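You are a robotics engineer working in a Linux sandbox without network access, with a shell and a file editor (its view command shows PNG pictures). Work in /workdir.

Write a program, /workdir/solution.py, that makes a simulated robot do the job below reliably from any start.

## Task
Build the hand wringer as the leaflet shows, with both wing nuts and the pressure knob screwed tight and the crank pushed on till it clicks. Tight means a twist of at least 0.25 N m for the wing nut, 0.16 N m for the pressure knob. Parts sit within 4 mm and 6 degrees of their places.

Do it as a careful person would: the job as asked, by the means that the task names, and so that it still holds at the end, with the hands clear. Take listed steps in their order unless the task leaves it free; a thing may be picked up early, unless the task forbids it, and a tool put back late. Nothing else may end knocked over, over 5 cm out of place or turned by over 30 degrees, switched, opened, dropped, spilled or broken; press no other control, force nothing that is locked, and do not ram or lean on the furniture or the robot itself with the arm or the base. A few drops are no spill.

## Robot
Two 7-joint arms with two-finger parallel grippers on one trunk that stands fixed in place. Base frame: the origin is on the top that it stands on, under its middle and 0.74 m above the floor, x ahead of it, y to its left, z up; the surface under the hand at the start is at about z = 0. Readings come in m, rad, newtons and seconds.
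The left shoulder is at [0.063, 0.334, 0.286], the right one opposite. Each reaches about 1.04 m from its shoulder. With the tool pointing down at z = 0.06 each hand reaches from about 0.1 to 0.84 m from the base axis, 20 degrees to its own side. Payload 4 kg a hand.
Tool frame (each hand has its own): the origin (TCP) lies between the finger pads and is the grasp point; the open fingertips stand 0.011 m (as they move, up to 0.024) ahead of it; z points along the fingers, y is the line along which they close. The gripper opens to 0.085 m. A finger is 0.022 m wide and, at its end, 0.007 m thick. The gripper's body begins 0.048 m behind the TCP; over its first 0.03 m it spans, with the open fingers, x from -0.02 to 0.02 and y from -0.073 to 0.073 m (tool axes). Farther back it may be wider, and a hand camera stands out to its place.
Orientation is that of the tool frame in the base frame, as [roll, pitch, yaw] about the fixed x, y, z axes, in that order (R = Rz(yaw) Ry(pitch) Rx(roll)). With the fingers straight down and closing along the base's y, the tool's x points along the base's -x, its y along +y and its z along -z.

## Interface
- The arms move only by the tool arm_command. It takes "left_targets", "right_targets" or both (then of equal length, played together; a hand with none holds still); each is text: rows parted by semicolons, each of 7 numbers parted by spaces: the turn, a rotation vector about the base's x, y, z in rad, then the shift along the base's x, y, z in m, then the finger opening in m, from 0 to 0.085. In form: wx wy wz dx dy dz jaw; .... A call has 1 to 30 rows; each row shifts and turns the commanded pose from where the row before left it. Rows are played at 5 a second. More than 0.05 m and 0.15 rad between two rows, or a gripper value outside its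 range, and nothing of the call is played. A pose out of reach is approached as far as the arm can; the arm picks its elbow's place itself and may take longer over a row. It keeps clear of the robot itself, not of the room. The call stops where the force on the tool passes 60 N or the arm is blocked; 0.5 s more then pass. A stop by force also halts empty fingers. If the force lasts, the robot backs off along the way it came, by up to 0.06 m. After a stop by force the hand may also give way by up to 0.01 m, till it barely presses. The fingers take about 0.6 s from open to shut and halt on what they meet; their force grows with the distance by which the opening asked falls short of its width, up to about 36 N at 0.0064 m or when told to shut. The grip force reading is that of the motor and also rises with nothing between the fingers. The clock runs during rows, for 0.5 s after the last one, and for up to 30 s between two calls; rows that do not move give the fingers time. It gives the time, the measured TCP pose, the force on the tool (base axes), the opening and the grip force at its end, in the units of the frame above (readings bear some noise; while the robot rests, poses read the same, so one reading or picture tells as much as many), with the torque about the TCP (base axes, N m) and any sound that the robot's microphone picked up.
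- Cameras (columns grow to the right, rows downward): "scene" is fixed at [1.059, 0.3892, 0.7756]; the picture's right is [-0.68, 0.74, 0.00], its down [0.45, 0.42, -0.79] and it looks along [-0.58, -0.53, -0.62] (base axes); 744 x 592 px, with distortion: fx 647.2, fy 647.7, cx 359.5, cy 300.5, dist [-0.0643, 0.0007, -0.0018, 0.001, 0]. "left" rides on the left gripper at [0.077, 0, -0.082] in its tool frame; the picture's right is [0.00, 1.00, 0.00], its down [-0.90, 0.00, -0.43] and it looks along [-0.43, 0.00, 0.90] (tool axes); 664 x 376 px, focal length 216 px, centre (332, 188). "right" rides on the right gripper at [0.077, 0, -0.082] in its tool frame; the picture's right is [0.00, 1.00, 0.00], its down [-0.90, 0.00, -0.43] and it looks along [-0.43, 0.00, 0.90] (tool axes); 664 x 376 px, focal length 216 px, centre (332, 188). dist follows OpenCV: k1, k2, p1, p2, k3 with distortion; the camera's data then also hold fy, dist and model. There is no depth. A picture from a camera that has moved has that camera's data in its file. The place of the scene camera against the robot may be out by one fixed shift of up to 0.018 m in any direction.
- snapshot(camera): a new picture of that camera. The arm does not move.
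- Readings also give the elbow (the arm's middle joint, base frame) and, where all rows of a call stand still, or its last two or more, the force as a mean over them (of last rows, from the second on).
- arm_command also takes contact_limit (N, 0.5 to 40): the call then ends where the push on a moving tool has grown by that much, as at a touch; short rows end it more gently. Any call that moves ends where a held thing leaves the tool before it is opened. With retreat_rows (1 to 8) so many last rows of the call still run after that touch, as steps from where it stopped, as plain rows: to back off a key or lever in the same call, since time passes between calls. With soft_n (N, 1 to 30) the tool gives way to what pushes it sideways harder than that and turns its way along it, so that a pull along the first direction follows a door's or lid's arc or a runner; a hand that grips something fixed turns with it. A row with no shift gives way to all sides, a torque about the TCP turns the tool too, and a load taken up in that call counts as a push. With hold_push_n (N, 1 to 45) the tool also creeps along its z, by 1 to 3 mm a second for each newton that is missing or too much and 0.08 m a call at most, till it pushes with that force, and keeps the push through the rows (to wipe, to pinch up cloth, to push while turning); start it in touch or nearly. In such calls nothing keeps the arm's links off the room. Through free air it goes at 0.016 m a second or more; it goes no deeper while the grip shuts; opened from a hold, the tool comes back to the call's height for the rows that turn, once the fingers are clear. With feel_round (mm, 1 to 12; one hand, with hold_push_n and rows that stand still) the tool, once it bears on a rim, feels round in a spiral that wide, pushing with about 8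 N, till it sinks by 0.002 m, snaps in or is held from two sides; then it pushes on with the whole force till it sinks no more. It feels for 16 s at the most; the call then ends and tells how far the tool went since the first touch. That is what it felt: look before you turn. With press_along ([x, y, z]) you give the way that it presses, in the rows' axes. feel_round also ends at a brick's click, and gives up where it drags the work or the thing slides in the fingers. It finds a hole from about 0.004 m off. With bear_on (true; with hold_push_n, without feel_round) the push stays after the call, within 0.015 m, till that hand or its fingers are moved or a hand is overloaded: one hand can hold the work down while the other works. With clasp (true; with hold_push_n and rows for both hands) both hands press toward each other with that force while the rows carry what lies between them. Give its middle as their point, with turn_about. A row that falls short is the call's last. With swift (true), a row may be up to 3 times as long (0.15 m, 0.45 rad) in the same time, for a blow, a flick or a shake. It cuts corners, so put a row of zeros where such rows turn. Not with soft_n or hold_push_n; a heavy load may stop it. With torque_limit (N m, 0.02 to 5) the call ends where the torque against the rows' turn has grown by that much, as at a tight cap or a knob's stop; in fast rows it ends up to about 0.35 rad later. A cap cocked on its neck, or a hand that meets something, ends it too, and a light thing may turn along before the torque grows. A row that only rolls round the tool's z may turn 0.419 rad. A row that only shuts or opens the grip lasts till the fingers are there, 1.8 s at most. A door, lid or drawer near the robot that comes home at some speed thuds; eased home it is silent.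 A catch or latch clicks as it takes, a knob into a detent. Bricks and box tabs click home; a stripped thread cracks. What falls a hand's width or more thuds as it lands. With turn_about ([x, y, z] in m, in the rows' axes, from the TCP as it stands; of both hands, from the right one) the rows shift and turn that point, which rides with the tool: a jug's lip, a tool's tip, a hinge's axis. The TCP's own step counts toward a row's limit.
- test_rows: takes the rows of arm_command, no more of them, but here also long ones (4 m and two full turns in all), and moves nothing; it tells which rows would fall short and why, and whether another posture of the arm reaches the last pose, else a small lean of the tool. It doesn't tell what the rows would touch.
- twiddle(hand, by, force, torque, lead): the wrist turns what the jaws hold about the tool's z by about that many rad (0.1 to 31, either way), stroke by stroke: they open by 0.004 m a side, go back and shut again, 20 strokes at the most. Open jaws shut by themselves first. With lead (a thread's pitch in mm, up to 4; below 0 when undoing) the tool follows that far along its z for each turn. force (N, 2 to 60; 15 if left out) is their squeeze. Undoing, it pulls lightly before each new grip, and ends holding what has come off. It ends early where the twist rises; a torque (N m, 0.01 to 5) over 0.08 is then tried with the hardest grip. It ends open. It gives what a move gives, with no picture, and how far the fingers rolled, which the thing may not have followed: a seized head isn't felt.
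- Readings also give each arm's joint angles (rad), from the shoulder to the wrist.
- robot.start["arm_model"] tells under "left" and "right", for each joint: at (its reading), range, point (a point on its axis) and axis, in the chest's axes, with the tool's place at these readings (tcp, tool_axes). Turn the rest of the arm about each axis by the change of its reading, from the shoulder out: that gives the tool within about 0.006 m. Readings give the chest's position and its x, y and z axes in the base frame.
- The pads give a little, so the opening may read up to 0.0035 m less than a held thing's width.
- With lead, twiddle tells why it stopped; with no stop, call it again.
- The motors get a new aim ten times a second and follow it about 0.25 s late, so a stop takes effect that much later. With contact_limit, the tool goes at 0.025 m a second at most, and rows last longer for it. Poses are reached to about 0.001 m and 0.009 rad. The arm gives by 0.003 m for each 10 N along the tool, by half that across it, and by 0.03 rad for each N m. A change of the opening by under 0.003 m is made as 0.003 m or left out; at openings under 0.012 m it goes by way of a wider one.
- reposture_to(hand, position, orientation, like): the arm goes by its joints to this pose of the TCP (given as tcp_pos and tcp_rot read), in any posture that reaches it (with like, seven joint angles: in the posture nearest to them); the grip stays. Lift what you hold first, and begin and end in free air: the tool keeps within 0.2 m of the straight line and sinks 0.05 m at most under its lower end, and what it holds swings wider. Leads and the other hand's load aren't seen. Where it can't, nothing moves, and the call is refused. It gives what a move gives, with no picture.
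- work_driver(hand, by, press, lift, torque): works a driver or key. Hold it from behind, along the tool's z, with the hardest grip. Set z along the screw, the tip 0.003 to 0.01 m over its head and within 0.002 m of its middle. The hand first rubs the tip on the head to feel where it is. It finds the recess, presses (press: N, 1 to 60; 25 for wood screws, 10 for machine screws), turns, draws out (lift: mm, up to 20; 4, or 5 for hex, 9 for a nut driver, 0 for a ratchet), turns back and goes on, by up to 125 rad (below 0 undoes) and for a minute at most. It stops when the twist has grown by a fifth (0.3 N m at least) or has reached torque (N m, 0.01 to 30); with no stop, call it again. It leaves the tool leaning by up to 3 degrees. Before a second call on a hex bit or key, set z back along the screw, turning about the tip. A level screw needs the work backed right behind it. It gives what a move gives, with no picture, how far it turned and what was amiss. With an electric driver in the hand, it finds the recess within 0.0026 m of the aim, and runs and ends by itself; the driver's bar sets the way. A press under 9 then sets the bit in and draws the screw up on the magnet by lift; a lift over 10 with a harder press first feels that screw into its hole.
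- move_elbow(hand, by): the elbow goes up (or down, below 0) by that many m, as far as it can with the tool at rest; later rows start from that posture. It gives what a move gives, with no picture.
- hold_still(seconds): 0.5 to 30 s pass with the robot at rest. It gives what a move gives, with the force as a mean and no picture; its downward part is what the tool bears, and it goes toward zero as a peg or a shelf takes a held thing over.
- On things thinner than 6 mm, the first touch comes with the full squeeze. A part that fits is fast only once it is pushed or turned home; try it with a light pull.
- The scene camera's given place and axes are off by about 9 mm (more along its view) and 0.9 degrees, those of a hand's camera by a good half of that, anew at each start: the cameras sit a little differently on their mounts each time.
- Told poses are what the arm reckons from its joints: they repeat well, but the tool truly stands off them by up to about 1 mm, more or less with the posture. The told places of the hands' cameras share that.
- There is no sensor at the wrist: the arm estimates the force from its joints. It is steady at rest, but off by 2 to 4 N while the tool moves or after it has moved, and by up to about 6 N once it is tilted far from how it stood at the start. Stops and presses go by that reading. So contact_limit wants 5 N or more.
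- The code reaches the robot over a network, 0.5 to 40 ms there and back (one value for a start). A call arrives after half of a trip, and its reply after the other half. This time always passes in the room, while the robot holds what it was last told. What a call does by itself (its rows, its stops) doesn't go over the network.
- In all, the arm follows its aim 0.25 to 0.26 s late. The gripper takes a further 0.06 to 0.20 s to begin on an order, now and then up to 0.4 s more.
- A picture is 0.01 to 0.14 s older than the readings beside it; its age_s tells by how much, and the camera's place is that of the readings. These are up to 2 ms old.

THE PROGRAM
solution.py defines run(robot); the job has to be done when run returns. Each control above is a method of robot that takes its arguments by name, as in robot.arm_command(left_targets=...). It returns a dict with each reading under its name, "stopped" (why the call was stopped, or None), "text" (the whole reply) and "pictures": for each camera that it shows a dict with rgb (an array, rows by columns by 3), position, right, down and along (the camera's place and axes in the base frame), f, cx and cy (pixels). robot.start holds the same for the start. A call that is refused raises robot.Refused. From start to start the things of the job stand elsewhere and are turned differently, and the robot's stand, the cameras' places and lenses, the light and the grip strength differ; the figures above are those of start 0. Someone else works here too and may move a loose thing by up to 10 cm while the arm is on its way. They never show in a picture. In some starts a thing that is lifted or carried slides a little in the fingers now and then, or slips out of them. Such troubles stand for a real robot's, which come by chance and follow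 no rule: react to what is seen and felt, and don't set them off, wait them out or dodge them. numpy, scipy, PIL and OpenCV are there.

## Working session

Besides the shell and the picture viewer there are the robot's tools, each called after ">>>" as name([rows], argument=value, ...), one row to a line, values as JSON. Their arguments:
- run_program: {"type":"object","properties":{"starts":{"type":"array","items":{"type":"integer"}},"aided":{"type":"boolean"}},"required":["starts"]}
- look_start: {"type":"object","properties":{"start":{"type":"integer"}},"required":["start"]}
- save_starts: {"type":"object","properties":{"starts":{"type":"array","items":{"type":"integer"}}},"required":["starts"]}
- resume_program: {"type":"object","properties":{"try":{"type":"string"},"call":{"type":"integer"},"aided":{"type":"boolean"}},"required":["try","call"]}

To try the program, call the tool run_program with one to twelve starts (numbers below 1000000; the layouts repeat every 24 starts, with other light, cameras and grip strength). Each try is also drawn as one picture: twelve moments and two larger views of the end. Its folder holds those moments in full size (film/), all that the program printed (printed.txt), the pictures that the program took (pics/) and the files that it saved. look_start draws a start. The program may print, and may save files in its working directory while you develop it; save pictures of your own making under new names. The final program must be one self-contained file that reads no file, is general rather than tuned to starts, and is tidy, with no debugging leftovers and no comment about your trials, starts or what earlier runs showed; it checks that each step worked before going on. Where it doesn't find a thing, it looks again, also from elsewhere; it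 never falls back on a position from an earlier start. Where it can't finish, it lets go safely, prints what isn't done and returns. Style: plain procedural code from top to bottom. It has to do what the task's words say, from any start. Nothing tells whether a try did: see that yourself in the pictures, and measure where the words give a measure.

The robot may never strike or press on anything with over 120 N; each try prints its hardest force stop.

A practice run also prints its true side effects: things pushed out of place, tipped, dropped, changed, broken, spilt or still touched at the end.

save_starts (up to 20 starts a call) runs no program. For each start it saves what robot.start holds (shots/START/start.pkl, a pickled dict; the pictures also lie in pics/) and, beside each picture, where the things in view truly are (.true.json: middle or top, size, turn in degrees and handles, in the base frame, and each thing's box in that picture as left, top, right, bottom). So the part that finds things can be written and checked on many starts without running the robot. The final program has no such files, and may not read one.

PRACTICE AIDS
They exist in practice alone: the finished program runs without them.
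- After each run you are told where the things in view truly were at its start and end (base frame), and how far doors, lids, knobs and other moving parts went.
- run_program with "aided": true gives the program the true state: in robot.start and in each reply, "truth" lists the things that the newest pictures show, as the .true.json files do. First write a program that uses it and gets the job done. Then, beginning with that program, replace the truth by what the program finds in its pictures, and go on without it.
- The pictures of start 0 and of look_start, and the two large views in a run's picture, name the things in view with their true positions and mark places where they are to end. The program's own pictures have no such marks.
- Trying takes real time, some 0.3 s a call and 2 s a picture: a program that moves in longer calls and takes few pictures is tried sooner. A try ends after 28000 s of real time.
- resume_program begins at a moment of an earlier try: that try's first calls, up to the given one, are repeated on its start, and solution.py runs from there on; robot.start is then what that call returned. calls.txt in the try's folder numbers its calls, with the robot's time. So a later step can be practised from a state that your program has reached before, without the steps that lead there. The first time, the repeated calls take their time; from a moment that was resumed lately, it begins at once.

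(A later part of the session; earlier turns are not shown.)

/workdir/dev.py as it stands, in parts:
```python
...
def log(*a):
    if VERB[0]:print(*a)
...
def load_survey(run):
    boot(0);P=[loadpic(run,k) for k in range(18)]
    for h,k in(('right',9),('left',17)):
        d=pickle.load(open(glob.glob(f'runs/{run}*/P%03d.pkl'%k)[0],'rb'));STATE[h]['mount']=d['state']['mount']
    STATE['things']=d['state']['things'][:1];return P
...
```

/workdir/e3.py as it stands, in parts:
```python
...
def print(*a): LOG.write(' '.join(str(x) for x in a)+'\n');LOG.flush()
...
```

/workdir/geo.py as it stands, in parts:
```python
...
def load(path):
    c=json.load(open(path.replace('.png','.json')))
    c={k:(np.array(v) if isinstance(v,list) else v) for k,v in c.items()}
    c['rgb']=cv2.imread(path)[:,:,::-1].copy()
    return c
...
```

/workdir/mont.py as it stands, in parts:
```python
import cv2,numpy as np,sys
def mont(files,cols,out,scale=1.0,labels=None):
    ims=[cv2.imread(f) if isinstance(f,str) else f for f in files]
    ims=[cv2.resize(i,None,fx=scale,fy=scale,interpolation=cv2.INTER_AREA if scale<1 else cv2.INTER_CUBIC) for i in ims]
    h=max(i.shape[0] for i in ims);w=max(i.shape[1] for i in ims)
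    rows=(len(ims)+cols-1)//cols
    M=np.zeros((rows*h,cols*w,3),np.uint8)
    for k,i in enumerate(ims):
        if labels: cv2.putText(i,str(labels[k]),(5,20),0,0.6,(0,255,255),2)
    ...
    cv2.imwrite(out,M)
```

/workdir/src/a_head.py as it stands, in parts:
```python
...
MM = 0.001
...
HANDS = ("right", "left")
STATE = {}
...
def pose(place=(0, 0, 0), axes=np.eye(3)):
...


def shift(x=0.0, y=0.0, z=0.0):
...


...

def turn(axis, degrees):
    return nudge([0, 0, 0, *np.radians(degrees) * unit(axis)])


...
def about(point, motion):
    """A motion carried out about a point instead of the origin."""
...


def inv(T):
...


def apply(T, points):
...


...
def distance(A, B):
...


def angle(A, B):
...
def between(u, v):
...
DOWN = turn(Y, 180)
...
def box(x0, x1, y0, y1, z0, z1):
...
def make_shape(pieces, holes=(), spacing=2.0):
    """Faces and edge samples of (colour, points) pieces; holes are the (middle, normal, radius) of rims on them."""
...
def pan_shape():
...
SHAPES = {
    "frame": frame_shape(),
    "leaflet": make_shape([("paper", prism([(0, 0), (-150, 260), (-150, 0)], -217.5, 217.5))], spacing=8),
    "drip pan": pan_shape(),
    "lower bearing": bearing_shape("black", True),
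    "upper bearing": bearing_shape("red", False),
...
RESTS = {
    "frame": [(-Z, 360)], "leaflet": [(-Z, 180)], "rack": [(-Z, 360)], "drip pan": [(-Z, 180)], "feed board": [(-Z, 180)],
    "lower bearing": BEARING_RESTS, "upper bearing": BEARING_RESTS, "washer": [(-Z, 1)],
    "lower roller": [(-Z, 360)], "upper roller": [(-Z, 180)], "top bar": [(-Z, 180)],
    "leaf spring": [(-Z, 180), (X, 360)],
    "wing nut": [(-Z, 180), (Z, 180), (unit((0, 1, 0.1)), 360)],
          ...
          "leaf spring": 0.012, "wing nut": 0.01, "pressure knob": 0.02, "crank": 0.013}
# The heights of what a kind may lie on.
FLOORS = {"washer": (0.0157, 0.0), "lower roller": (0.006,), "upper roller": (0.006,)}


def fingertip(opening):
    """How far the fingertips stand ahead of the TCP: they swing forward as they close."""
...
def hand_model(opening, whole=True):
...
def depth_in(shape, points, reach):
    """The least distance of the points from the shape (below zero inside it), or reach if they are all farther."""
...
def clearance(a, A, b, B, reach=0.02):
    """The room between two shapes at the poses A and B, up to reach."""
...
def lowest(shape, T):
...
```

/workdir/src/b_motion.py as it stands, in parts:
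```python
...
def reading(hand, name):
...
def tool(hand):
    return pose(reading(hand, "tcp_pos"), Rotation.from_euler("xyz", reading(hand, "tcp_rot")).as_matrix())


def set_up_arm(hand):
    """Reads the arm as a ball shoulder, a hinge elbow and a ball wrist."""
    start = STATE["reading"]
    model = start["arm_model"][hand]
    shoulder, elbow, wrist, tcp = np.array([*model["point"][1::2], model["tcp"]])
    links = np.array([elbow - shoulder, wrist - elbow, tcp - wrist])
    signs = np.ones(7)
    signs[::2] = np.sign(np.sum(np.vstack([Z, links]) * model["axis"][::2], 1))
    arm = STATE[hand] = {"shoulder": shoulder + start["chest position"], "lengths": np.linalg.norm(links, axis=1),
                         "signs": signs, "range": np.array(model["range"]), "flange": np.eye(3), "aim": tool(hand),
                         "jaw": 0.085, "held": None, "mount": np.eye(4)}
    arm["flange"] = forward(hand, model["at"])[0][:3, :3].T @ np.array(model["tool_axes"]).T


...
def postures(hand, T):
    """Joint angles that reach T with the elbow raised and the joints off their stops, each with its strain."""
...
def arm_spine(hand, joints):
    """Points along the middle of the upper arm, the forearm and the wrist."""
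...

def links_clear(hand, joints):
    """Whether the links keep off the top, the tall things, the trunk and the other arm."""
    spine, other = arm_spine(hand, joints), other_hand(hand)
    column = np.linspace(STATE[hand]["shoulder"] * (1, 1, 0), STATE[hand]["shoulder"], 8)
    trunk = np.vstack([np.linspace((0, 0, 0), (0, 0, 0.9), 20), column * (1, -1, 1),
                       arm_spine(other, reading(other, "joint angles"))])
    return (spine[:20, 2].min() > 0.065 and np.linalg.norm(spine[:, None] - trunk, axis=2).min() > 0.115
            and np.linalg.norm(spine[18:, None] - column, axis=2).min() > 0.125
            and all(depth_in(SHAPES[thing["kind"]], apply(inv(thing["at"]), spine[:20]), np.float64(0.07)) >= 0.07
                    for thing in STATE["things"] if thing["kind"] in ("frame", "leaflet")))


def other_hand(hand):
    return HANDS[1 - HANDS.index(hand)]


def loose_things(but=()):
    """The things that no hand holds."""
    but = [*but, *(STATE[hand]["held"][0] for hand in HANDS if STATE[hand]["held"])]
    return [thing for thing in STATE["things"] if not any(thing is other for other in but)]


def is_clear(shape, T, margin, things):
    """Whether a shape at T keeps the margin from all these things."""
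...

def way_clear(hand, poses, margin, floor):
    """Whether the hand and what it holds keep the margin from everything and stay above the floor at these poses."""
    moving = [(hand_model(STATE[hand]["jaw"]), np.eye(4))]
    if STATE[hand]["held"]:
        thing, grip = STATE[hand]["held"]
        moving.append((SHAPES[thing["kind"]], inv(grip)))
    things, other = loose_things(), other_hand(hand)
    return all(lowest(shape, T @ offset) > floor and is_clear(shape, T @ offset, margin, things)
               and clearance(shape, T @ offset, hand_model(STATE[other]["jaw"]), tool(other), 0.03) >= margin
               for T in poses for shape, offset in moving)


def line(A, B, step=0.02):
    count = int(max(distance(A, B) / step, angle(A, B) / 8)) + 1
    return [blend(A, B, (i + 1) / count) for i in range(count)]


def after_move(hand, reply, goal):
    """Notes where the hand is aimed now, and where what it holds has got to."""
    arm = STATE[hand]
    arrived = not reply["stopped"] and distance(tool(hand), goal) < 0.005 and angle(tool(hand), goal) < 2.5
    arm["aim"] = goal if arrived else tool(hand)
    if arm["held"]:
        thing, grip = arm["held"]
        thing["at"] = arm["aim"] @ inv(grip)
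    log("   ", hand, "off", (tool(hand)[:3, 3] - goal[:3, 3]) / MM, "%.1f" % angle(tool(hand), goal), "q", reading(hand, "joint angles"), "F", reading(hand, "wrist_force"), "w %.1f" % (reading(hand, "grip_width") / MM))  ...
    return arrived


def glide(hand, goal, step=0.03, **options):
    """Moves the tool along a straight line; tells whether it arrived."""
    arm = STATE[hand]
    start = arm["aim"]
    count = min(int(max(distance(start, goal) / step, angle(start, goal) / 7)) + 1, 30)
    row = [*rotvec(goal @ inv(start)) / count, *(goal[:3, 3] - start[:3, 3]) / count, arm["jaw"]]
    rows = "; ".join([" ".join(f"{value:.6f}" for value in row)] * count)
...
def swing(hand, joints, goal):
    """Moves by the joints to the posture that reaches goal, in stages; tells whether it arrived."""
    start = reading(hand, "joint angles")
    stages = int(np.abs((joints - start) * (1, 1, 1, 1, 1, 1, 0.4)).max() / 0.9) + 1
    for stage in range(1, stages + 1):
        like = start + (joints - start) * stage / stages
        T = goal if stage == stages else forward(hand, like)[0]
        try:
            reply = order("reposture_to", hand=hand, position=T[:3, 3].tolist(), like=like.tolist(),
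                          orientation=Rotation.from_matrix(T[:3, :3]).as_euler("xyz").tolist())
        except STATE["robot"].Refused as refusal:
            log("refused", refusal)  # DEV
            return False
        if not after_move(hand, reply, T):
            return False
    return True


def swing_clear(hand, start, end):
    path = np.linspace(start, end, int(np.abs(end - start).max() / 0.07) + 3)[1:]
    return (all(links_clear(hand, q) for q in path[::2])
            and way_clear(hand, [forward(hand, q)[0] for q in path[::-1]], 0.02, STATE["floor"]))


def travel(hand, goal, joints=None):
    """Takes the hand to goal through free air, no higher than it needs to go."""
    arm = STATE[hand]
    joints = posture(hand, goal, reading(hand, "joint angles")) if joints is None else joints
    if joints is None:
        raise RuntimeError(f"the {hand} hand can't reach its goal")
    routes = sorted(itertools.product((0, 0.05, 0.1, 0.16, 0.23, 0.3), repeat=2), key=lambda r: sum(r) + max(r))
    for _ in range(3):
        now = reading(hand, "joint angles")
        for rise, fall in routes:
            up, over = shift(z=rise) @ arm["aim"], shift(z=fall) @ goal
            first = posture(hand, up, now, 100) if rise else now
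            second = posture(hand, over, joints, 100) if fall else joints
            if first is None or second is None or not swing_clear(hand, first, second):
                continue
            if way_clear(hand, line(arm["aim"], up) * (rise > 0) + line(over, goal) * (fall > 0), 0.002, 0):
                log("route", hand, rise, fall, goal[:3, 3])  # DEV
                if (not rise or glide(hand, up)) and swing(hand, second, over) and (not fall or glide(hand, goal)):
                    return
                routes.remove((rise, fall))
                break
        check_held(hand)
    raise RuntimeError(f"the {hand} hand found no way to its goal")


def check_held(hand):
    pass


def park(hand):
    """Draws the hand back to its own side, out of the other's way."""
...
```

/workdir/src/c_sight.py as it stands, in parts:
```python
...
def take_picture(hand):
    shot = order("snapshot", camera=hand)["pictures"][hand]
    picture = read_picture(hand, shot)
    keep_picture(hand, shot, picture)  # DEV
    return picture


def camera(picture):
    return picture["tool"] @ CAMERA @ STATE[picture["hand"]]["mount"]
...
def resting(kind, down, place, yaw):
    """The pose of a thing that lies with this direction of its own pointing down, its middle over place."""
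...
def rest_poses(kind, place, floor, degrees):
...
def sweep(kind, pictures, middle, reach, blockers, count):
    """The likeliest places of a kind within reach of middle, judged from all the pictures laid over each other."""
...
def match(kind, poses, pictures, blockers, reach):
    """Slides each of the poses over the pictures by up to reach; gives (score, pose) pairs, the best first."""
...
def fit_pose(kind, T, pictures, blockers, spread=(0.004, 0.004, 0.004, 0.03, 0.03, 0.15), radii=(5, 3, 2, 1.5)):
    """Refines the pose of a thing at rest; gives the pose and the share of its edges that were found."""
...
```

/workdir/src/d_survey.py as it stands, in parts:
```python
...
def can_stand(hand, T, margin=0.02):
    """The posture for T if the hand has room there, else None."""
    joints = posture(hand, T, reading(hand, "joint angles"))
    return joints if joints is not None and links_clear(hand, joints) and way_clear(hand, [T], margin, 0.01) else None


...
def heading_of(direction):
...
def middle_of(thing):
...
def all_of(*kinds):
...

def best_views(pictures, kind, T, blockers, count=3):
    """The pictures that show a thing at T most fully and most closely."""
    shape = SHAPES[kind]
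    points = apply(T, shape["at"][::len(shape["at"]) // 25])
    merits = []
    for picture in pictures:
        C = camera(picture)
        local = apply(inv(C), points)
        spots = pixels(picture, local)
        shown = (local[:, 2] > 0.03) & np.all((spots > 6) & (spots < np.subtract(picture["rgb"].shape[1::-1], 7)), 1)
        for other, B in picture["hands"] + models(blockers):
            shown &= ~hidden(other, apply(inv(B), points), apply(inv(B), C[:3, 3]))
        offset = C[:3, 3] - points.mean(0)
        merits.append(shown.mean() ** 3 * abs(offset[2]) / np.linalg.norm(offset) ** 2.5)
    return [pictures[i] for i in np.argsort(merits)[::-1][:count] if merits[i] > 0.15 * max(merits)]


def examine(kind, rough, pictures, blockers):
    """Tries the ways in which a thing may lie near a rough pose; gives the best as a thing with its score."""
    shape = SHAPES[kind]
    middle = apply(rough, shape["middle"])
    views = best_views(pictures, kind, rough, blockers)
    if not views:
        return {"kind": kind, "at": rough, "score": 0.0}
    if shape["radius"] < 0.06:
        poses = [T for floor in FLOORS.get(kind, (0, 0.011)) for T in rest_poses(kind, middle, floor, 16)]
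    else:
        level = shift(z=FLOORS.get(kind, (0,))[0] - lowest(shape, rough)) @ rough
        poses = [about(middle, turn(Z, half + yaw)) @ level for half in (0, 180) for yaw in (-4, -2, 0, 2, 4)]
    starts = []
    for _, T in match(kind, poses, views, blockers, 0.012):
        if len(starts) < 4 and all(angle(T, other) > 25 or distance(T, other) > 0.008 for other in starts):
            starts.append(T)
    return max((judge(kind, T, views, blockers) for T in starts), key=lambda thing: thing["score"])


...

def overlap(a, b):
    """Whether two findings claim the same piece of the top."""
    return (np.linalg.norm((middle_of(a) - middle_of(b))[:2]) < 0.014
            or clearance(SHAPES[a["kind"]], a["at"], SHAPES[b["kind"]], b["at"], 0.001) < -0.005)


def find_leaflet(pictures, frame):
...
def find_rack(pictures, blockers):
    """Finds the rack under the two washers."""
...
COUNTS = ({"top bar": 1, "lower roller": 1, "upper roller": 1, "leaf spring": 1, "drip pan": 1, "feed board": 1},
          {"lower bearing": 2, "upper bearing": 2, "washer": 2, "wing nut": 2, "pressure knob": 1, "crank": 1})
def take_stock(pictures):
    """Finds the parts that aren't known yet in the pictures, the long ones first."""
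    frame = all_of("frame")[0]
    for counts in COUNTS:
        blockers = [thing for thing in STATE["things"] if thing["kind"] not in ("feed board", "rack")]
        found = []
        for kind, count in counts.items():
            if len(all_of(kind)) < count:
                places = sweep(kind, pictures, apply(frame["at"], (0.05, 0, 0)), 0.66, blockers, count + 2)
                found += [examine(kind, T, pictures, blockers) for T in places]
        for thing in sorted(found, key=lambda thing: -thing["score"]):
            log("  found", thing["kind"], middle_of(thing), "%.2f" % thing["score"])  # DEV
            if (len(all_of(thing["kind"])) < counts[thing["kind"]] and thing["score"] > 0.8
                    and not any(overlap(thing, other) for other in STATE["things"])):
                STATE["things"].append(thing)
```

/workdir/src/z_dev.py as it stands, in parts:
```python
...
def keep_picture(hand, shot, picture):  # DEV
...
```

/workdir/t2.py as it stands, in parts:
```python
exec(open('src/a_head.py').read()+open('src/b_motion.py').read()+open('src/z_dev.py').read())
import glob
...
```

```bash
cd /workdir && python3 - <<'EOF'
s=open('src/a_head.py').read()
s=s.replace('''# The heights of what a kind may lie on.
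FLOORS = {"washer": (0.0157, 0.0), "lower roller": (0.006,), "upper roller": (0.006,)}
''','''# The heights at which the rack and the roller rest hold their parts.
FLOORS = {"washer": 0.0157, "lower roller": 0.006, "upper roller": 0.006}
''')
s=s.replace('''    "drip pan": pan_shape(),
''','''    "roller rest": make_shape([("wood", box(-75, 75, -72, 72, 0, 16))], spacing=5),
    "drip pan": pan_shape(),
''')
s=s.replace('''def turn(axis, degrees):''','''def spread(count, period=360):
    return np.arange(count) * period / count


def turn(axis, degrees):''') if False else s
open('src/a_head.py','w').write(s)

s=open('src/d_survey.py').read()
old=s[s.index('def examine('):s.index('def overlap(')]
new='''def floors_under(kind, place):
    """The heights at which a thing over this place may rest."""
    floors = [0.0, FLOORS.get(kind, 0.0)]
    for thing in loose_things():
        if thing["kind"] not in (kind, "leaflet", "roller rest") and SHAPES[thing["kind"]]["radius"] > 0.06:
            spot = apply(inv(thing["at"]), place)[:2]
            floors += [0.001 + thing["at"][2, 3] if thing["kind"] == "drip pan" else high[2] + thing["at"][2, 3]
                       for low, high in SHAPES[thing["kind"]]["bounds"]
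                       if np.all(spot > low[:2] - 0.008) and np.all(spot < high[:2] + 0.008)]
    return [floor for i, floor in enumerate(floors)
            if floor < 0.03 and all(abs(floor - other) > 0.0045 for other in floors[:i])]


def examine(kind, rough, pictures, blockers):
    """Tries the ways in which a thing may lie near a rough pose; gives the best as a thing with its score."""
    shape = SHAPES[kind]
    middle = apply(rough, shape["middle"])
    views = best_views(pictures, kind, rough, blockers)
    if not views:
        return {"kind": kind, "at": rough, "score": 0.0}
    if shape["radius"] < 0.06:
        poses = [T for floor in floors_under(kind, middle) for T in rest_poses(kind, middle, floor, 16)]
    else:
        poses = [shift(z=floor - lowest(shape, rough)) @ about(middle, turn(Z, half + yaw)) @ rough
                 for floor in floors_under(kind, middle) for half in (0, 180) for yaw in (-4, -2, 0, 2, 4)]
    starts = []
    for _, T in match(kind, poses, views, blockers, 0.012):
        if len(starts) < 4 and all(angle(T, other) > 20 or distance(T, other) > 0.004 for other in starts):
            starts.append(T)
    return max((judge(kind, T, views, blockers) for T in starts), key=lambda thing: thing["score"])


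def judge(kind, start, views, blockers):
    """Fits a pose to the pictures and scores it by colours, outline and edges."""
    shape = SHAPES[kind]
    tip, sink = (0.04, 0.001) if shape["radius"] < 0.06 else (0.002, 0.0004)
    T, share = fit_pose(kind, start, views, blockers, (0.004, 0.004, sink, tip, tip, 0.15), (3, 2, 2, 1.5))
    afloat = max(0.0, abs(lowest(shape, T) - lowest(shape, start)) - 0.002)
    score = match(kind, [T], views, blockers, 0)[0][0] + share - 50 * afloat
    log("    judge", kind, apply(T, SHAPES[kind]["middle"]), T[2, :3], "%.0f" % heading_of(T[:3, 0]), "score %.2f share %.2f" % (score, share))  # DEV
    return {"kind": kind, "at": T, "score": score}


'''
s=s.replace(old,new)
s=s.replace('''        blockers = [thing for thing in STATE["things"] if thing["kind"] not in ("feed board", "rack")]
''','''        blockers = screens()
''')
s=s.replace('''def best_views(''','''def screens(*but):
    """The things that hide parts rather than bear them."""
    return [thing for thing in loose_things(but) if thing["kind"] not in ("feed board", "rack", "roller rest")]


def best_views(''')
s+='''

def map_the_top():
    """Finds the frame, the leaflet, every part and what the parts lie on."""
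    pictures = survey()
    frame = all_of("frame")[0]
    STATE["things"].append(find_leaflet([p for p in pictures if p["hand"] == "right"], frame))
    STATE["floor"] = 0.06
    take_stock(pictures)
    missing = [kind for counts in COUNTS for kind, count in counts.items() if len(all_of(kind)) < count]
    if missing:
        raise RuntimeError("not found: " + ", ".join(missing))
    STATE["things"].append(find_rack(pictures, all_of("frame", "leaflet")))
    lower, upper = (thing["at"] for thing in all_of("lower roller") + all_of("upper roller"))
    STATE["things"].append({"kind": "roller rest",
                            "at": pose((lower + upper)[:3, 3] * (0.5, 0.5, 0)) @ turn(Z, heading_of(lower[:3, 0]))})
    STATE["top"] = ConvexHull([middle_of(thing)[:2] for thing in STATE["things"] if thing["kind"] != "leaflet"]).equations


def refind(thing, pictures, reach):
    """Seeks a thing within reach of where it was; tells whether it was found."""
    kind, blockers = thing["kind"], screens(thing)
    places = [thing["at"]] if lowest(SHAPES[kind], thing["at"]) < 0.03 else []
    for T in sweep(kind, pictures, middle_of(thing), reach, blockers, 2):
        if not places or np.linalg.norm((apply(T, SHAPES[kind]["middle"]) - middle_of(thing))[:2]) > 0.008:
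            places.append(T)
    found = [examine(kind, T, pictures, blockers) for T in places]
    found = [one for one in found if one["score"] > 1.25 and not any(overlap(one, other) for other in blockers)]
    if found:
        best = max(found, key=lambda one: one["score"] - np.linalg.norm(middle_of(one) - middle_of(thing)))
        log("refound", kind, "%.2f" % best["score"], "moved", (middle_of(best) - middle_of(thing)) / MM, "%.1f" % angle(best["at"], thing["at"]), "low %.1f" % (lowest(SHAPES[kind], best["at"]) / MM))  # DEV
        thing.update(best, lost=False)
    return bool(found)
'''
open('src/d_survey.py','w').write(s)

s=open('src/b_motion.py').read()
s=s.replace('''    return pose(reading(hand, "tcp_pos"), Rotation.from_euler("xyz", reading(hand, "tcp_rot")).as_matrix())
''','''    """The tool's measured pose, brought into line with the places that its camera reports."""
    return pose(reading(hand, "tcp_pos") + STATE[hand]["bias"],
                Rotation.from_euler("xyz", reading(hand, "tcp_rot")).as_matrix())
''')
s=s.replace('''"range": np.array(model["range"]), "flange": np.eye(3), "aim": tool(hand),
                         "jaw": 0.085, "held": None, "mount": np.eye(4)}
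''','''"range": np.array(model["range"]), "flange": np.eye(3),
                         "bias": np.zeros(3), "jaw": 0.085, "held": None, "mount": np.eye(4)}
    arm["aim"] = tool(hand)
''')
s=s.replace('position=T[:3, 3].tolist(), like=like.tolist(),','position=(T[:3, 3] - STATE[hand]["bias"]).tolist(), like=like.tolist(),')
old=s[s.index('def links_clear('):s.index('def other_hand(')]
new='''def links_clear(hand, joints, other_joints=None):
    """Whether the links keep off the top, the tall things, the trunk and, where its joints are given, the other arm."""
    spine = arm_spine(hand, joints)
    column = np.linspace(STATE[hand]["shoulder"] * (1, 1, 0), STATE[hand]["shoulder"], 8)
    trunk = [np.linspace((0, 0, 0), (0, 0, 0.9), 20), column * (1, -1, 1)]
    if other_joints is not None:
        trunk.append(arm_spine(other_hand(hand), other_joints))
    return (spine[:20, 2].min() > 0.065 and np.linalg.norm(spine[:, None] - np.vstack(trunk), axis=2).min() > 0.115
            and np.linalg.norm(spine[18:, None] - column, axis=2).min() > 0.125
            and all(depth_in(SHAPES[thing["kind"]], apply(inv(thing["at"]), spine[:20]), np.float64(0.07)) >= 0.07
                    for thing in STATE["things"] if thing["kind"] in ("frame", "leaflet")))


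'''
s=s.replace(old,new)
s=s.replace('all(links_clear(hand, q) for q in path[::2])','all(links_clear(hand, q, reading(other_hand(hand), "joint angles")) for q in path[::2])')
s=s.replace('''    """The things that no hand holds."""
    but = [*but, *(STATE[hand]["held"][0] for hand in HANDS if STATE[hand]["held"])]
    return [thing for thing in STATE["things"] if not any(thing is other for other in but)]
''','''    """The things whose places are known and that no hand holds."""
    but = [*but, *(STATE[hand]["held"]["thing"] for hand in HANDS if STATE[hand]["held"])]
    return [thing for thing in STATE["things"] if not thing.get("lost") and not any(thing is other for other in but)]
''')
old=s[s.index('def way_clear('):s.index('def line(')]
new='''def hand_and_load(hand):
    """The shapes that move with a hand, and their poses in its tool frame."""
    held = STATE[hand]["held"]
    if not held:
        return [(hand_model(STATE[hand]["jaw"]), np.eye(4))]
    return [(hand_model(held["width"]), np.eye(4)), (SHAPES[held["thing"]["kind"]], inv(held["at"]))]


def way_clear(hand, poses, margin, floor):
    """Whether the hand and what it holds keep the margin from everything and stay above the floor at these poses."""
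    things, other = loose_things(), other_hand(hand)
    return all(lowest(shape, T @ offset) > floor and is_clear(shape, T @ offset, margin, things)
               and all(clearance(shape, T @ offset, theirs, tool(other) @ B, margin) >= margin
                       for theirs, B in hand_and_load(other))
               for T in poses for shape, offset in hand_and_load(hand))


'''
s=s.replace(old,new)
s=s.replace('''    if arm["held"]:
        thing, grip = arm["held"]
        thing["at"] = arm["aim"] @ inv(grip)
    log("   ", hand,''','''    log("   ", hand,''')
s=s.replace('''"w %.1f" % (reading(hand, "grip_width") / MM))  # DEV
    return arrived
''','''"w %.1f" % (reading(hand, "grip_width") / MM))  # DEV
    for holder in HANDS:
        held = STATE[holder]["held"]
        if held:
            held["thing"]["at"] = STATE[holder]["aim"] @ inv(held["at"])
            if reading(holder, "grip_width") < held["width"] - 0.0055:
                held["thing"]["lost"], STATE[holder]["held"] = True, None
                raise RuntimeError(f"the {held['thing']['kind']} slipped out of the fingers")
    return arrived
''')
s=s.replace('''        check_held(hand)
''','')
s=s.replace('''def check_held(hand):
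    pass


''','')
s=s.replace('''            if way_clear(hand, line(arm["aim"], up) * (rise > 0) + line(over, goal) * (fall > 0), 0.002, 0):''','''            if way_clear(hand, line(arm["aim"], up)[1:] * (rise > 0) + line(over, goal) * (fall > 0), 0.001, 0):''')
open('src/b_motion.py','w').write(s)

s=open('src/c_sight.py').read()
s=s.replace('''    keep_picture(hand, shot, picture)  # DEV
''','''    keep_picture(hand, shot, picture)  # DEV
    arm = STATE[hand]
    change = 0.3 * (picture["tool"] - arm["aim"])[:3, 3]
    arm["bias"], arm["aim"] = arm["bias"] + change, pose(change) @ arm["aim"]
''')
open('src/c_sight.py','w').write(s)
s=open('src/d_survey.py').read()
s=s.replace('''    return joints if joints is not None and links_clear(hand, joints) and way_clear(hand, [T], margin, 0.01) else None''','''    free = joints is not None and links_clear(hand, joints, reading(other_hand(hand), "joint angles"))
    return joints if free and way_clear(hand, [T], margin, 0.01) else None''')
open('src/d_survey.py','w').write(s)
EOF
cat > src/e_plan.py <<'EOF'


# ---------------------------------------------------------------- choosing grips

def fan(centre, closing, width, pointing, angles, bites, cost=0.0, use="", gaps=(7, 3.5)):
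    """Grips that close on centre along one line, the fingers pointing as given and turned about it by the angles.

    A bite is how far the fingertips reach past centre, a gap how far each pad stands off before it closes.
    """
    grips = []
    for degrees, bite, gap, side in itertools.product(angles, bites, gaps, (1, -1)):
        z, y = apply(turn(closing, degrees), pointing), side * closing
        place = np.array(centre) * MM + z * (bite * MM - fingertip(width * MM))
        grips.append({"at": pose(place, np.array([np.cross(y, z), y, z]).T), "width": width * MM, "use": use,
                      "opening": (width + 2 * gap) * MM, "cost": cost + 0.3 * bites.index(bite) + 0.8 * gaps.index(gap)})
    return grips


def along_fans(offsets, height, width, bite, balance=0):
    """Grips across a long part, best near its point of balance."""
    return [grip for y in offsets
            for grip in fan((0, y, height), X, width, -Z, (0, -15, 15, -30, 30), (bite,), abs(y - balance) / 40)]


@functools.cache
def grips_of(kind):
    around = range(0, 360, 45)
    if "bearing" in kind:
        grips = [grip for x in (0, 6, -6) for grip in fan((x, 0, 13), Y, 29.6, -Z, (*around, 20, -20), (1, 5), abs(x) / 60)]
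        grips += [grip for y in (9, -9) for grip in fan((0, y, 13), X, 37, -Z, around, (3,), 1.5, "carry")]
    elif "roller" in kind:
        grips = along_fans((0, 14, -14, 25, -25), 0, 40, 7, 8 * (kind == "lower roller"))
    elif kind == "drip pan":
        grips = along_fans((14, -14, 25, -25), 15, 57.6, 6) + along_fans((55, -55), 15, 57.6, 6)
    elif kind == "leaf spring":
        grips = along_fans((0, 20, -20), 17, 24, 8)
    elif kind == "top bar":
        grips = along_fans((0, 30, -30), 6, 56, 4)
    elif kind == "feed board":
        grips = along_fans((0, 50, -50, 80, -80), 5.3, 44, 3.5)
        grips += [grip for y in (0, 35, -35, 65, -65)
                  for grip in fan((11, y, 5.35), Z, 10.7, -X, (0, 30, -30, 45, -45, 60, -60, 70, -70), (11,), gaps=(7,))]
    elif kind == "washer":
        grips = fan((0, 0, 1.25), Y, 22.2, -Z, (0,), (4.5, 0.8))
    elif kind == "wing nut":
        grips = fan((0, 0, 6), Y, 18, -Z, (0,), (4,), use="screw") + fan((0, 0, 6), Y, 18, -Z, around[1:], (3,), 0.5)
        grips += fan((0, 0, 16.5), X, 37.5, -Z, around, (4,), 1)
    elif kind == "pressure knob":
        grips = fan((0, 0, 42), Y, 34, -Z, (0,), (9,), use="screw")
        grips += fan((0, 0, 42), Y, 34, -Z, (*around[1:], 35, -35, 58, -58), (5,), 0.5)
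    else:
        grips = fan((0, 18.5, 0), Z, 25, X, (*around, 20, -20, 160, 200), (7,))
        grips += fan((0, 12, 0), X, 25, -Z, around, (6,))
        grips += [grip for closing, pointing in ((Z, X), (X, Z))
                  for grip in fan((0, 40, -55), closing, 19, pointing, around, (5,), 2, "carry")]
    return [grip for grip in grips
            if clearance(hand_model(grip["width"] + 0.003), grip["at"], SHAPES[kind], np.eye(4), 0.001) > 0.0003]


def likenesses(kind):
    """The turns after which a part looks the same."""
    count = {"washer": 12, "pressure knob": 12, "lower roller": 1, "crank": 1}.get(kind, 2)
    return [turn(Z, 360 * i / count) for i in range(count)]


def place_at(T, rise=0.04, way=Z, short=0.0, use=None, others=None):
    """A place for a part: its pose, the way out of it and how far, and how far short of it the part may be let go."""
    return {"poses": others or [(0.0, T)], "at": T, "rise": rise, "way": way, "short": short, "use": use}


def fits(grip, T, place, things):
    """What it costs to hold a part at T with this grip, and how far short of T the hand has to stop; None if it can't."""
    hand, opened = T @ grip["at"], hand_model(grip["opening"])
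    tilt = between(hand[:3, 2], -Z)
    if tilt > 92 or lowest(hand_model(grip["width"]), hand) < 0.0003 or lowest(opened, hand) < 0.0003:
        return None
    for short in np.arange(0, place["short"] + 1e-6, 0.002):
        end = pose(short * place["way"]) @ hand
        if not is_clear(opened, end, 0.0012, things):
            continue
        path = line(end, pose(place["rise"] * place["way"]) @ hand, 0.025) + line(end, end @ shift(z=-0.06), 0.025)
        if not all(is_clear(opened, B, 0.0012, things) for B in path):
            return None
        tight = sum(not is_clear(opened, end, margin, things) for margin in (0.003, 0.006))
        return (tilt / 40) ** 2 + 0.5 * tight + 50 * short, short
    return None


def stances(kind, place, things, hands=HANDS, grips=None):
    """For each hand and grip, the cheapest way to hold a part at this place: {(hand, grip's number): stance}."""
    found = {}
    for number, grip in enumerate(grips_of(kind)) if grips is None else grips:
        if place["use"] is not None and grip["use"] != place["use"]:
            continue
        for (extra, base), likeness in itertools.product(place["poses"], likenesses(kind)):
            T = base @ likeness
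            end = T @ grip["at"]
            if end[2, 2] > 0.04:
                continue
            room = False
            for hand in hands:
                q, strain = postures(hand, end)
                ends = (end @ shift(z=-0.075), pose(place["rise"] * place["way"]) @ end)
                if not len(q) or not all(len(postures(hand, B)[0]) for B in ends):
                    continue
                room = fits(grip, T, place, things) if room is False else room
                joints = next((q[i] for i in strain.argsort()[:12] if room and links_clear(hand, q[i])), None)
                if joints is not None:
                    cost = extra + room[0] + 0.4 * strain.min() + 0.5 * (0.7 - joints[3]).clip(0)
                    if cost < found.get((hand, number), {"cost": np.inf})["cost"]:
                        found[hand, number] = {"hand": hand, "grip": grip, "at": T, "cost": cost, "short": room[1],
                                               "joints": joints, "place": place}
    return found


def cheapest_pair(starts, ends):
    """The cheapest grip that serves at both ends of a move, as (cost, stance at the start, stance at the end)."""
    pairs = [(starts[key]["cost"] + ends[key]["cost"] + ends[key]["grip"]["cost"] + 0.7 * (key[0] == "left"),
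              starts[key], ends[key]) for key in starts if key in ends]
    return min(pairs, key=lambda pair: pair[0], default=None)


def free_spots(thing, room):
    """Places on the top with so much room round them, those near the thing and the frame first."""
    frame = all_of("frame")[0]["at"]
    spots = apply(frame, [(x, y, 0) for x in np.arange(-0.2, 0.31, 0.02) for y in np.arange(-0.5, 0.51, 0.02)])
    spots = spots[(spots[:, :2] @ STATE["top"][:, :2].T + STATE["top"][:, 2]).max(1) < -0.01]
    for other in loose_things([thing]):
        low, high = SHAPES[other["kind"]]["points"].min(0), SHAPES[other["kind"]]["points"].max(0)
        local = apply(inv(other["at"]), spots + 0.01 * Z)
        spots = spots[np.linalg.norm(local - local.clip(low, high), axis=1) > room + 0.03 * (high[2] > 0.1)]
    order_by = np.linalg.norm(spots - middle_of(thing), axis=1) + 1.5 * np.linalg.norm(spots - frame[:3, 3], axis=1)
    chosen = []
    for spot in spots[order_by.argsort()]:
        if all(np.linalg.norm(spot - other) > 0.07 for other in chosen):
            chosen.append(spot)
    return chosen[:4]


def only(kind, found):
    return [(number, grips_of(kind)[number]) for number in sorted({number for _, number in found})]


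def lies_on(kind, down, found):
    """Whether one of these grips clears the top when the part lies with this direction down."""
    T = resting(kind, down, (0, 0, 0), 0)
    return [number for (number, grip), likeness in itertools.product(only(kind, found), likenesses(kind))
            if (T @ likeness @ grip["at"])[2, 2] < -0.5 and fits(grip, T @ likeness, place_at(T), [])]


def plan_stopover(thing, starts, ends):
    """A place at which to set a part down so that it can be taken with a better grip, or by the other hand."""
    kind, things = thing["kind"], loose_things([thing])
    shape = SHAPES[kind]
    places = []
    if kind == "pressure knob":
        places.append((place_at(all_of("rack")[0]["at"] @ shift(0, 0.0581, 0.0105), 0.034, short=0.002), True))
    downs = [down for down, _ in RESTS[kind]]
    downs = [down for down in downs if lies_on(kind, down, starts)]
    onward = [down for down in downs if ends is None or lies_on(kind, down, ends)]
    if not onward:
        now = -thing["at"][2, :3]
        onward = [down for down in downs if between(down, now) > 60][:1]
    spots = free_spots(thing, shape["radius"] + 0.04) or free_spots(thing, min(shape["radius"] + 0.02, 0.06))
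    for spot, down, yaw in itertools.product(spots, onward, range(0, 360, 45)):
        T = resting(kind, down, spot, yaw)
        if is_clear(shape, T, 0.015, things):
            places.append((place_at(T, short=0.004), ends is not None and bool(lies_on(kind, down, ends))))
    found = []
    for place, last in places:
        pair = cheapest_pair(starts, stances(kind, place, things, {hand for hand, _ in starts}, only(kind, starts)))
        after = pair and last and cheapest_pair(stances(kind, place, things, HANDS, only(kind, ends)), ends)
        if pair and (after or not last):
            found.append((pair[0] + (after[0] if last else 20), *pair[1:]))
            if len(found) > 3 or (last and kind == "pressure knob"):
                break
    return min(found, key=lambda pair: pair[0], default=None)


def plan_handover(thing, starts, ends):
    """A pose in the air at which one hand can take a part from the other: (first stance, giving, taking, last stance)."""
    pairs = sorted(((a["cost"] + a["grip"]["cost"] + b["cost"] + b["grip"]["cost"], a, b) for a in starts.values()
                    for b in ends.values() if a["hand"] != b["hand"]), key=lambda pair: pair[0])
    for _, first, last in pairs[:150]:
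        for likeness in likenesses(thing["kind"]):
            give, take = likeness @ first["grip"]["at"], last["grip"]["at"]
            giver, taker = hand_model(first["grip"]["opening"]), hand_model(last["grip"]["opening"])
            if any(clearance(giver, give @ shift(z=-a), taker, take @ shift(z=-b), 0.012) < 0.012
                   for a, b in ((0, 0), (0, 0.03), (0, 0.07), (0.03, 0), (0.07, 0))):
                continue
            options = []
            for x, y, yaw in itertools.product((0.4, 0.5), (-0.1, 0.05, 0.2), range(0, 360, 30)):
                T = shift(x, y, 0.3) @ turn(Z, yaw) @ DOWN @ inv(give)
                ways = [postures(stance["hand"], T @ grip @ shift(z=-back))
                        for back in (0, 0.075) for stance, grip in ((first, give), (last, take))]
                if all(len(q) for q, _ in ways):
                    a, b = (q[strain.argmin()] for q, strain in ways[:2])
                    if links_clear(first["hand"], a, b) and links_clear(last["hand"], b, a):
                        options.append((sum(strain.min() for _, strain in ways), T, a, b))
            if options:
                _, T, a, b = min(options, key=lambda option: option[0])
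                return first, {**first, "at": T @ likeness, "joints": a}, {**last, "at": T, "joints": b}, last
    return None


def plan_move(thing, goal):
    """The stances of the next move toward the goal; the last one's place is the goal if the move gets there."""
    kind, things = thing["kind"], loose_things([thing])
    starts = stances(kind, place_at(thing["at"]), things)
    ends = goal and stances(kind, goal, things)
    log("plan", kind, len(starts), ends and len(ends))  # DEV
    if not starts:
        return None
    if goal and not ends:
        raise RuntimeError(f"no hand can get the {kind} to its place")
    pair = goal and cheapest_pair(starts, ends)
    if not pair and kind == "feed board" and goal:
        stages = plan_handover(thing, starts, ends)
        if stages:
            return stages
    pair = pair or plan_stopover(thing, starts, ends)
    if not pair:
        raise RuntimeError(f"no grip was found that brings the {kind} to its place")
    return pair[1:]


def goals():
    """The parts in the leaflet's order, each with its place in the frame's axes."""
    def at(x, y, z, hover, **options):
        return place_at(frame @ shift(x * MM, y * MM, z * MM), (hover - z) * MM, **{"use": "", **options})

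    frame = all_of("frame")[0]["at"]
    crank = frame @ shift(0, 0.148, 0.076)
    return [("drip pan", at(0, 0, 15.1, 175)),
            *(("lower bearing", at(0, y, 55.6, 173, short=0.04)) for y in (-112.1, 112.1)),
            ("lower roller", at(0, 0, 76, 180)),
            ("upper roller", at(0, 0, 116, 180)),
            *(("upper bearing", at(0, y, 110.5, 173, short=0.006)) for y in (-112.1, 112.1)),
            ("leaf spring", at(0, 0, 136.5, 173)),
            ("top bar", at(0, 0, 164.7, 202)),
            *(("washer", at(-19 * side, 112 * side, 176.7, 202, short=0.008)) for side in (-1, 1)),
            *(("wing nut", at(-19 * side, 112 * side, 179.2, 202, use="screw")) for side in (-1, 1)),
            ("pressure knob", at(0, 0, 161, 193, use="screw")),
            ("feed board", at(56, 0, 80.7, 104)),
            ("crank", place_at(crank, 0.025, frame[:3, 1], use="",
                               others=[(abs(a) / 90, crank @ turn(Y, a)) for a in (0, 45, -45, 68, -68, 90, -90)]))]
EOF
cat > t6.py <<'EOF'
exec(open('dev.py').read())
import re
for run in sys.argv[1:]:
    f='v/%s.state'%run
    P=load_survey(run)
    if os.path.exists(f): STATE['things'],STATE['top']=pickle.load(open(f,'rb'))
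    else:
        survey=lambda:P;t=time.time();map_the_top();print('map',time.time()-t);pickle.dump((STATE['things'],STATE['top']),open(f,'wb'))
    print(run)
    for kind,goal in goals():
        th=[t for t in all_of(kind) if not t.get('fitted')][0]
        for leg in range(4):
            t=time.time()
            try: st=plan_move(th,goal)
            except RuntimeError as e: print('  ',kind,e);break
            if st is None: print('  ',kind,'BLOCKED');break
            a,b=st[0],st[-1];g=a['grip']
            print('  ',kind,[s['hand'][0] for s in st],'tilt',[round(between((s['at']@s['grip']['at'])[:3,2],-Z)) for s in st],'cost %.1f %.1f %.1f short %.0f'%(a['cost'],g['cost'],b['cost'],b['short']/MM),(g['at'][:3,3]/MM).round(),'' if b['place'] is goal else 'via %s'%b['at'][:3,3],'%.1fs'%(time.time()-t))
            th['at']=b['at']
            if b['place'] is goal:break
        th['at']=goal['at'];th['fitted']=True
EOF
python3 t6.py 006_start24
```

```text
map 41.9439594745636
006_start24
   drip pan ['r', 'r'] tilt [0, 0] cost 0.0 0.3 0.6 short 0 [ 0. 14. 29.]  2.7s
   lower bearing ['r', 'r'] tilt [0, 0] cost 0.1 0.1 2.8 short 28 [ 6.  0. 36.]  8.1s
   lower bearing ['r', 'r'] tilt [45, 45] cost 1.3 0.0 1.3 short 0 [16.  0. 29.]  12.6s
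   lower roller ['r', 'r'] tilt [0, 0] cost 0.5 0.1 0.3 short 0 [ 0. 14. 16.]  1.9s
   upper roller ['r', 'r'] tilt [0, 0] cost 0.5 0.0 0.2 short 0 [ 0.  0. 16.]  3.6s
   upper bearing no hand can get the upper bearing to its place
   upper bearing no hand can get the upper bearing to its place
   leaf spring ['r', 'r'] tilt [0, 0] cost 0.0 0.0 0.1 short 0 [ 0.  0. 33.]  3.3s
   top bar BLOCKED
   washer ['r', 'r'] tilt [0, 0] cost 0.0 0.0 1.2 short 4 [ 0.  0. 21.]  2.2s
   washer ['r', 'r'] tilt [0, 0] cost 0.0 0.0 1.2 short 4 [ 0.  0. 21.]  2.2s
   wing nut ['r', 'r'] tilt [1, 0] cost 0.0 0.0 0.5 short 0 [ 0.  0. 26.]  1.1s
   wing nut ['r', 'r'] tilt [1, 0] cost 0.5 0.0 0.5 short 0 [ 0.  0. 26.]  0.4s
   pressure knob no grip was found that brings the pressure knob to its place
   feed board ['r', 'r', 'l', 'l'] tilt [0, 0, 90, 90] cost 0.0 0.0 5.6 short 0 [ 0.  0. 24.]  2.1s
   crank ['l', 'l'] tilt [2, 45] cost 0.0 0.0 1.8 short 0 [-17.  18.   0.]  2.8s
```

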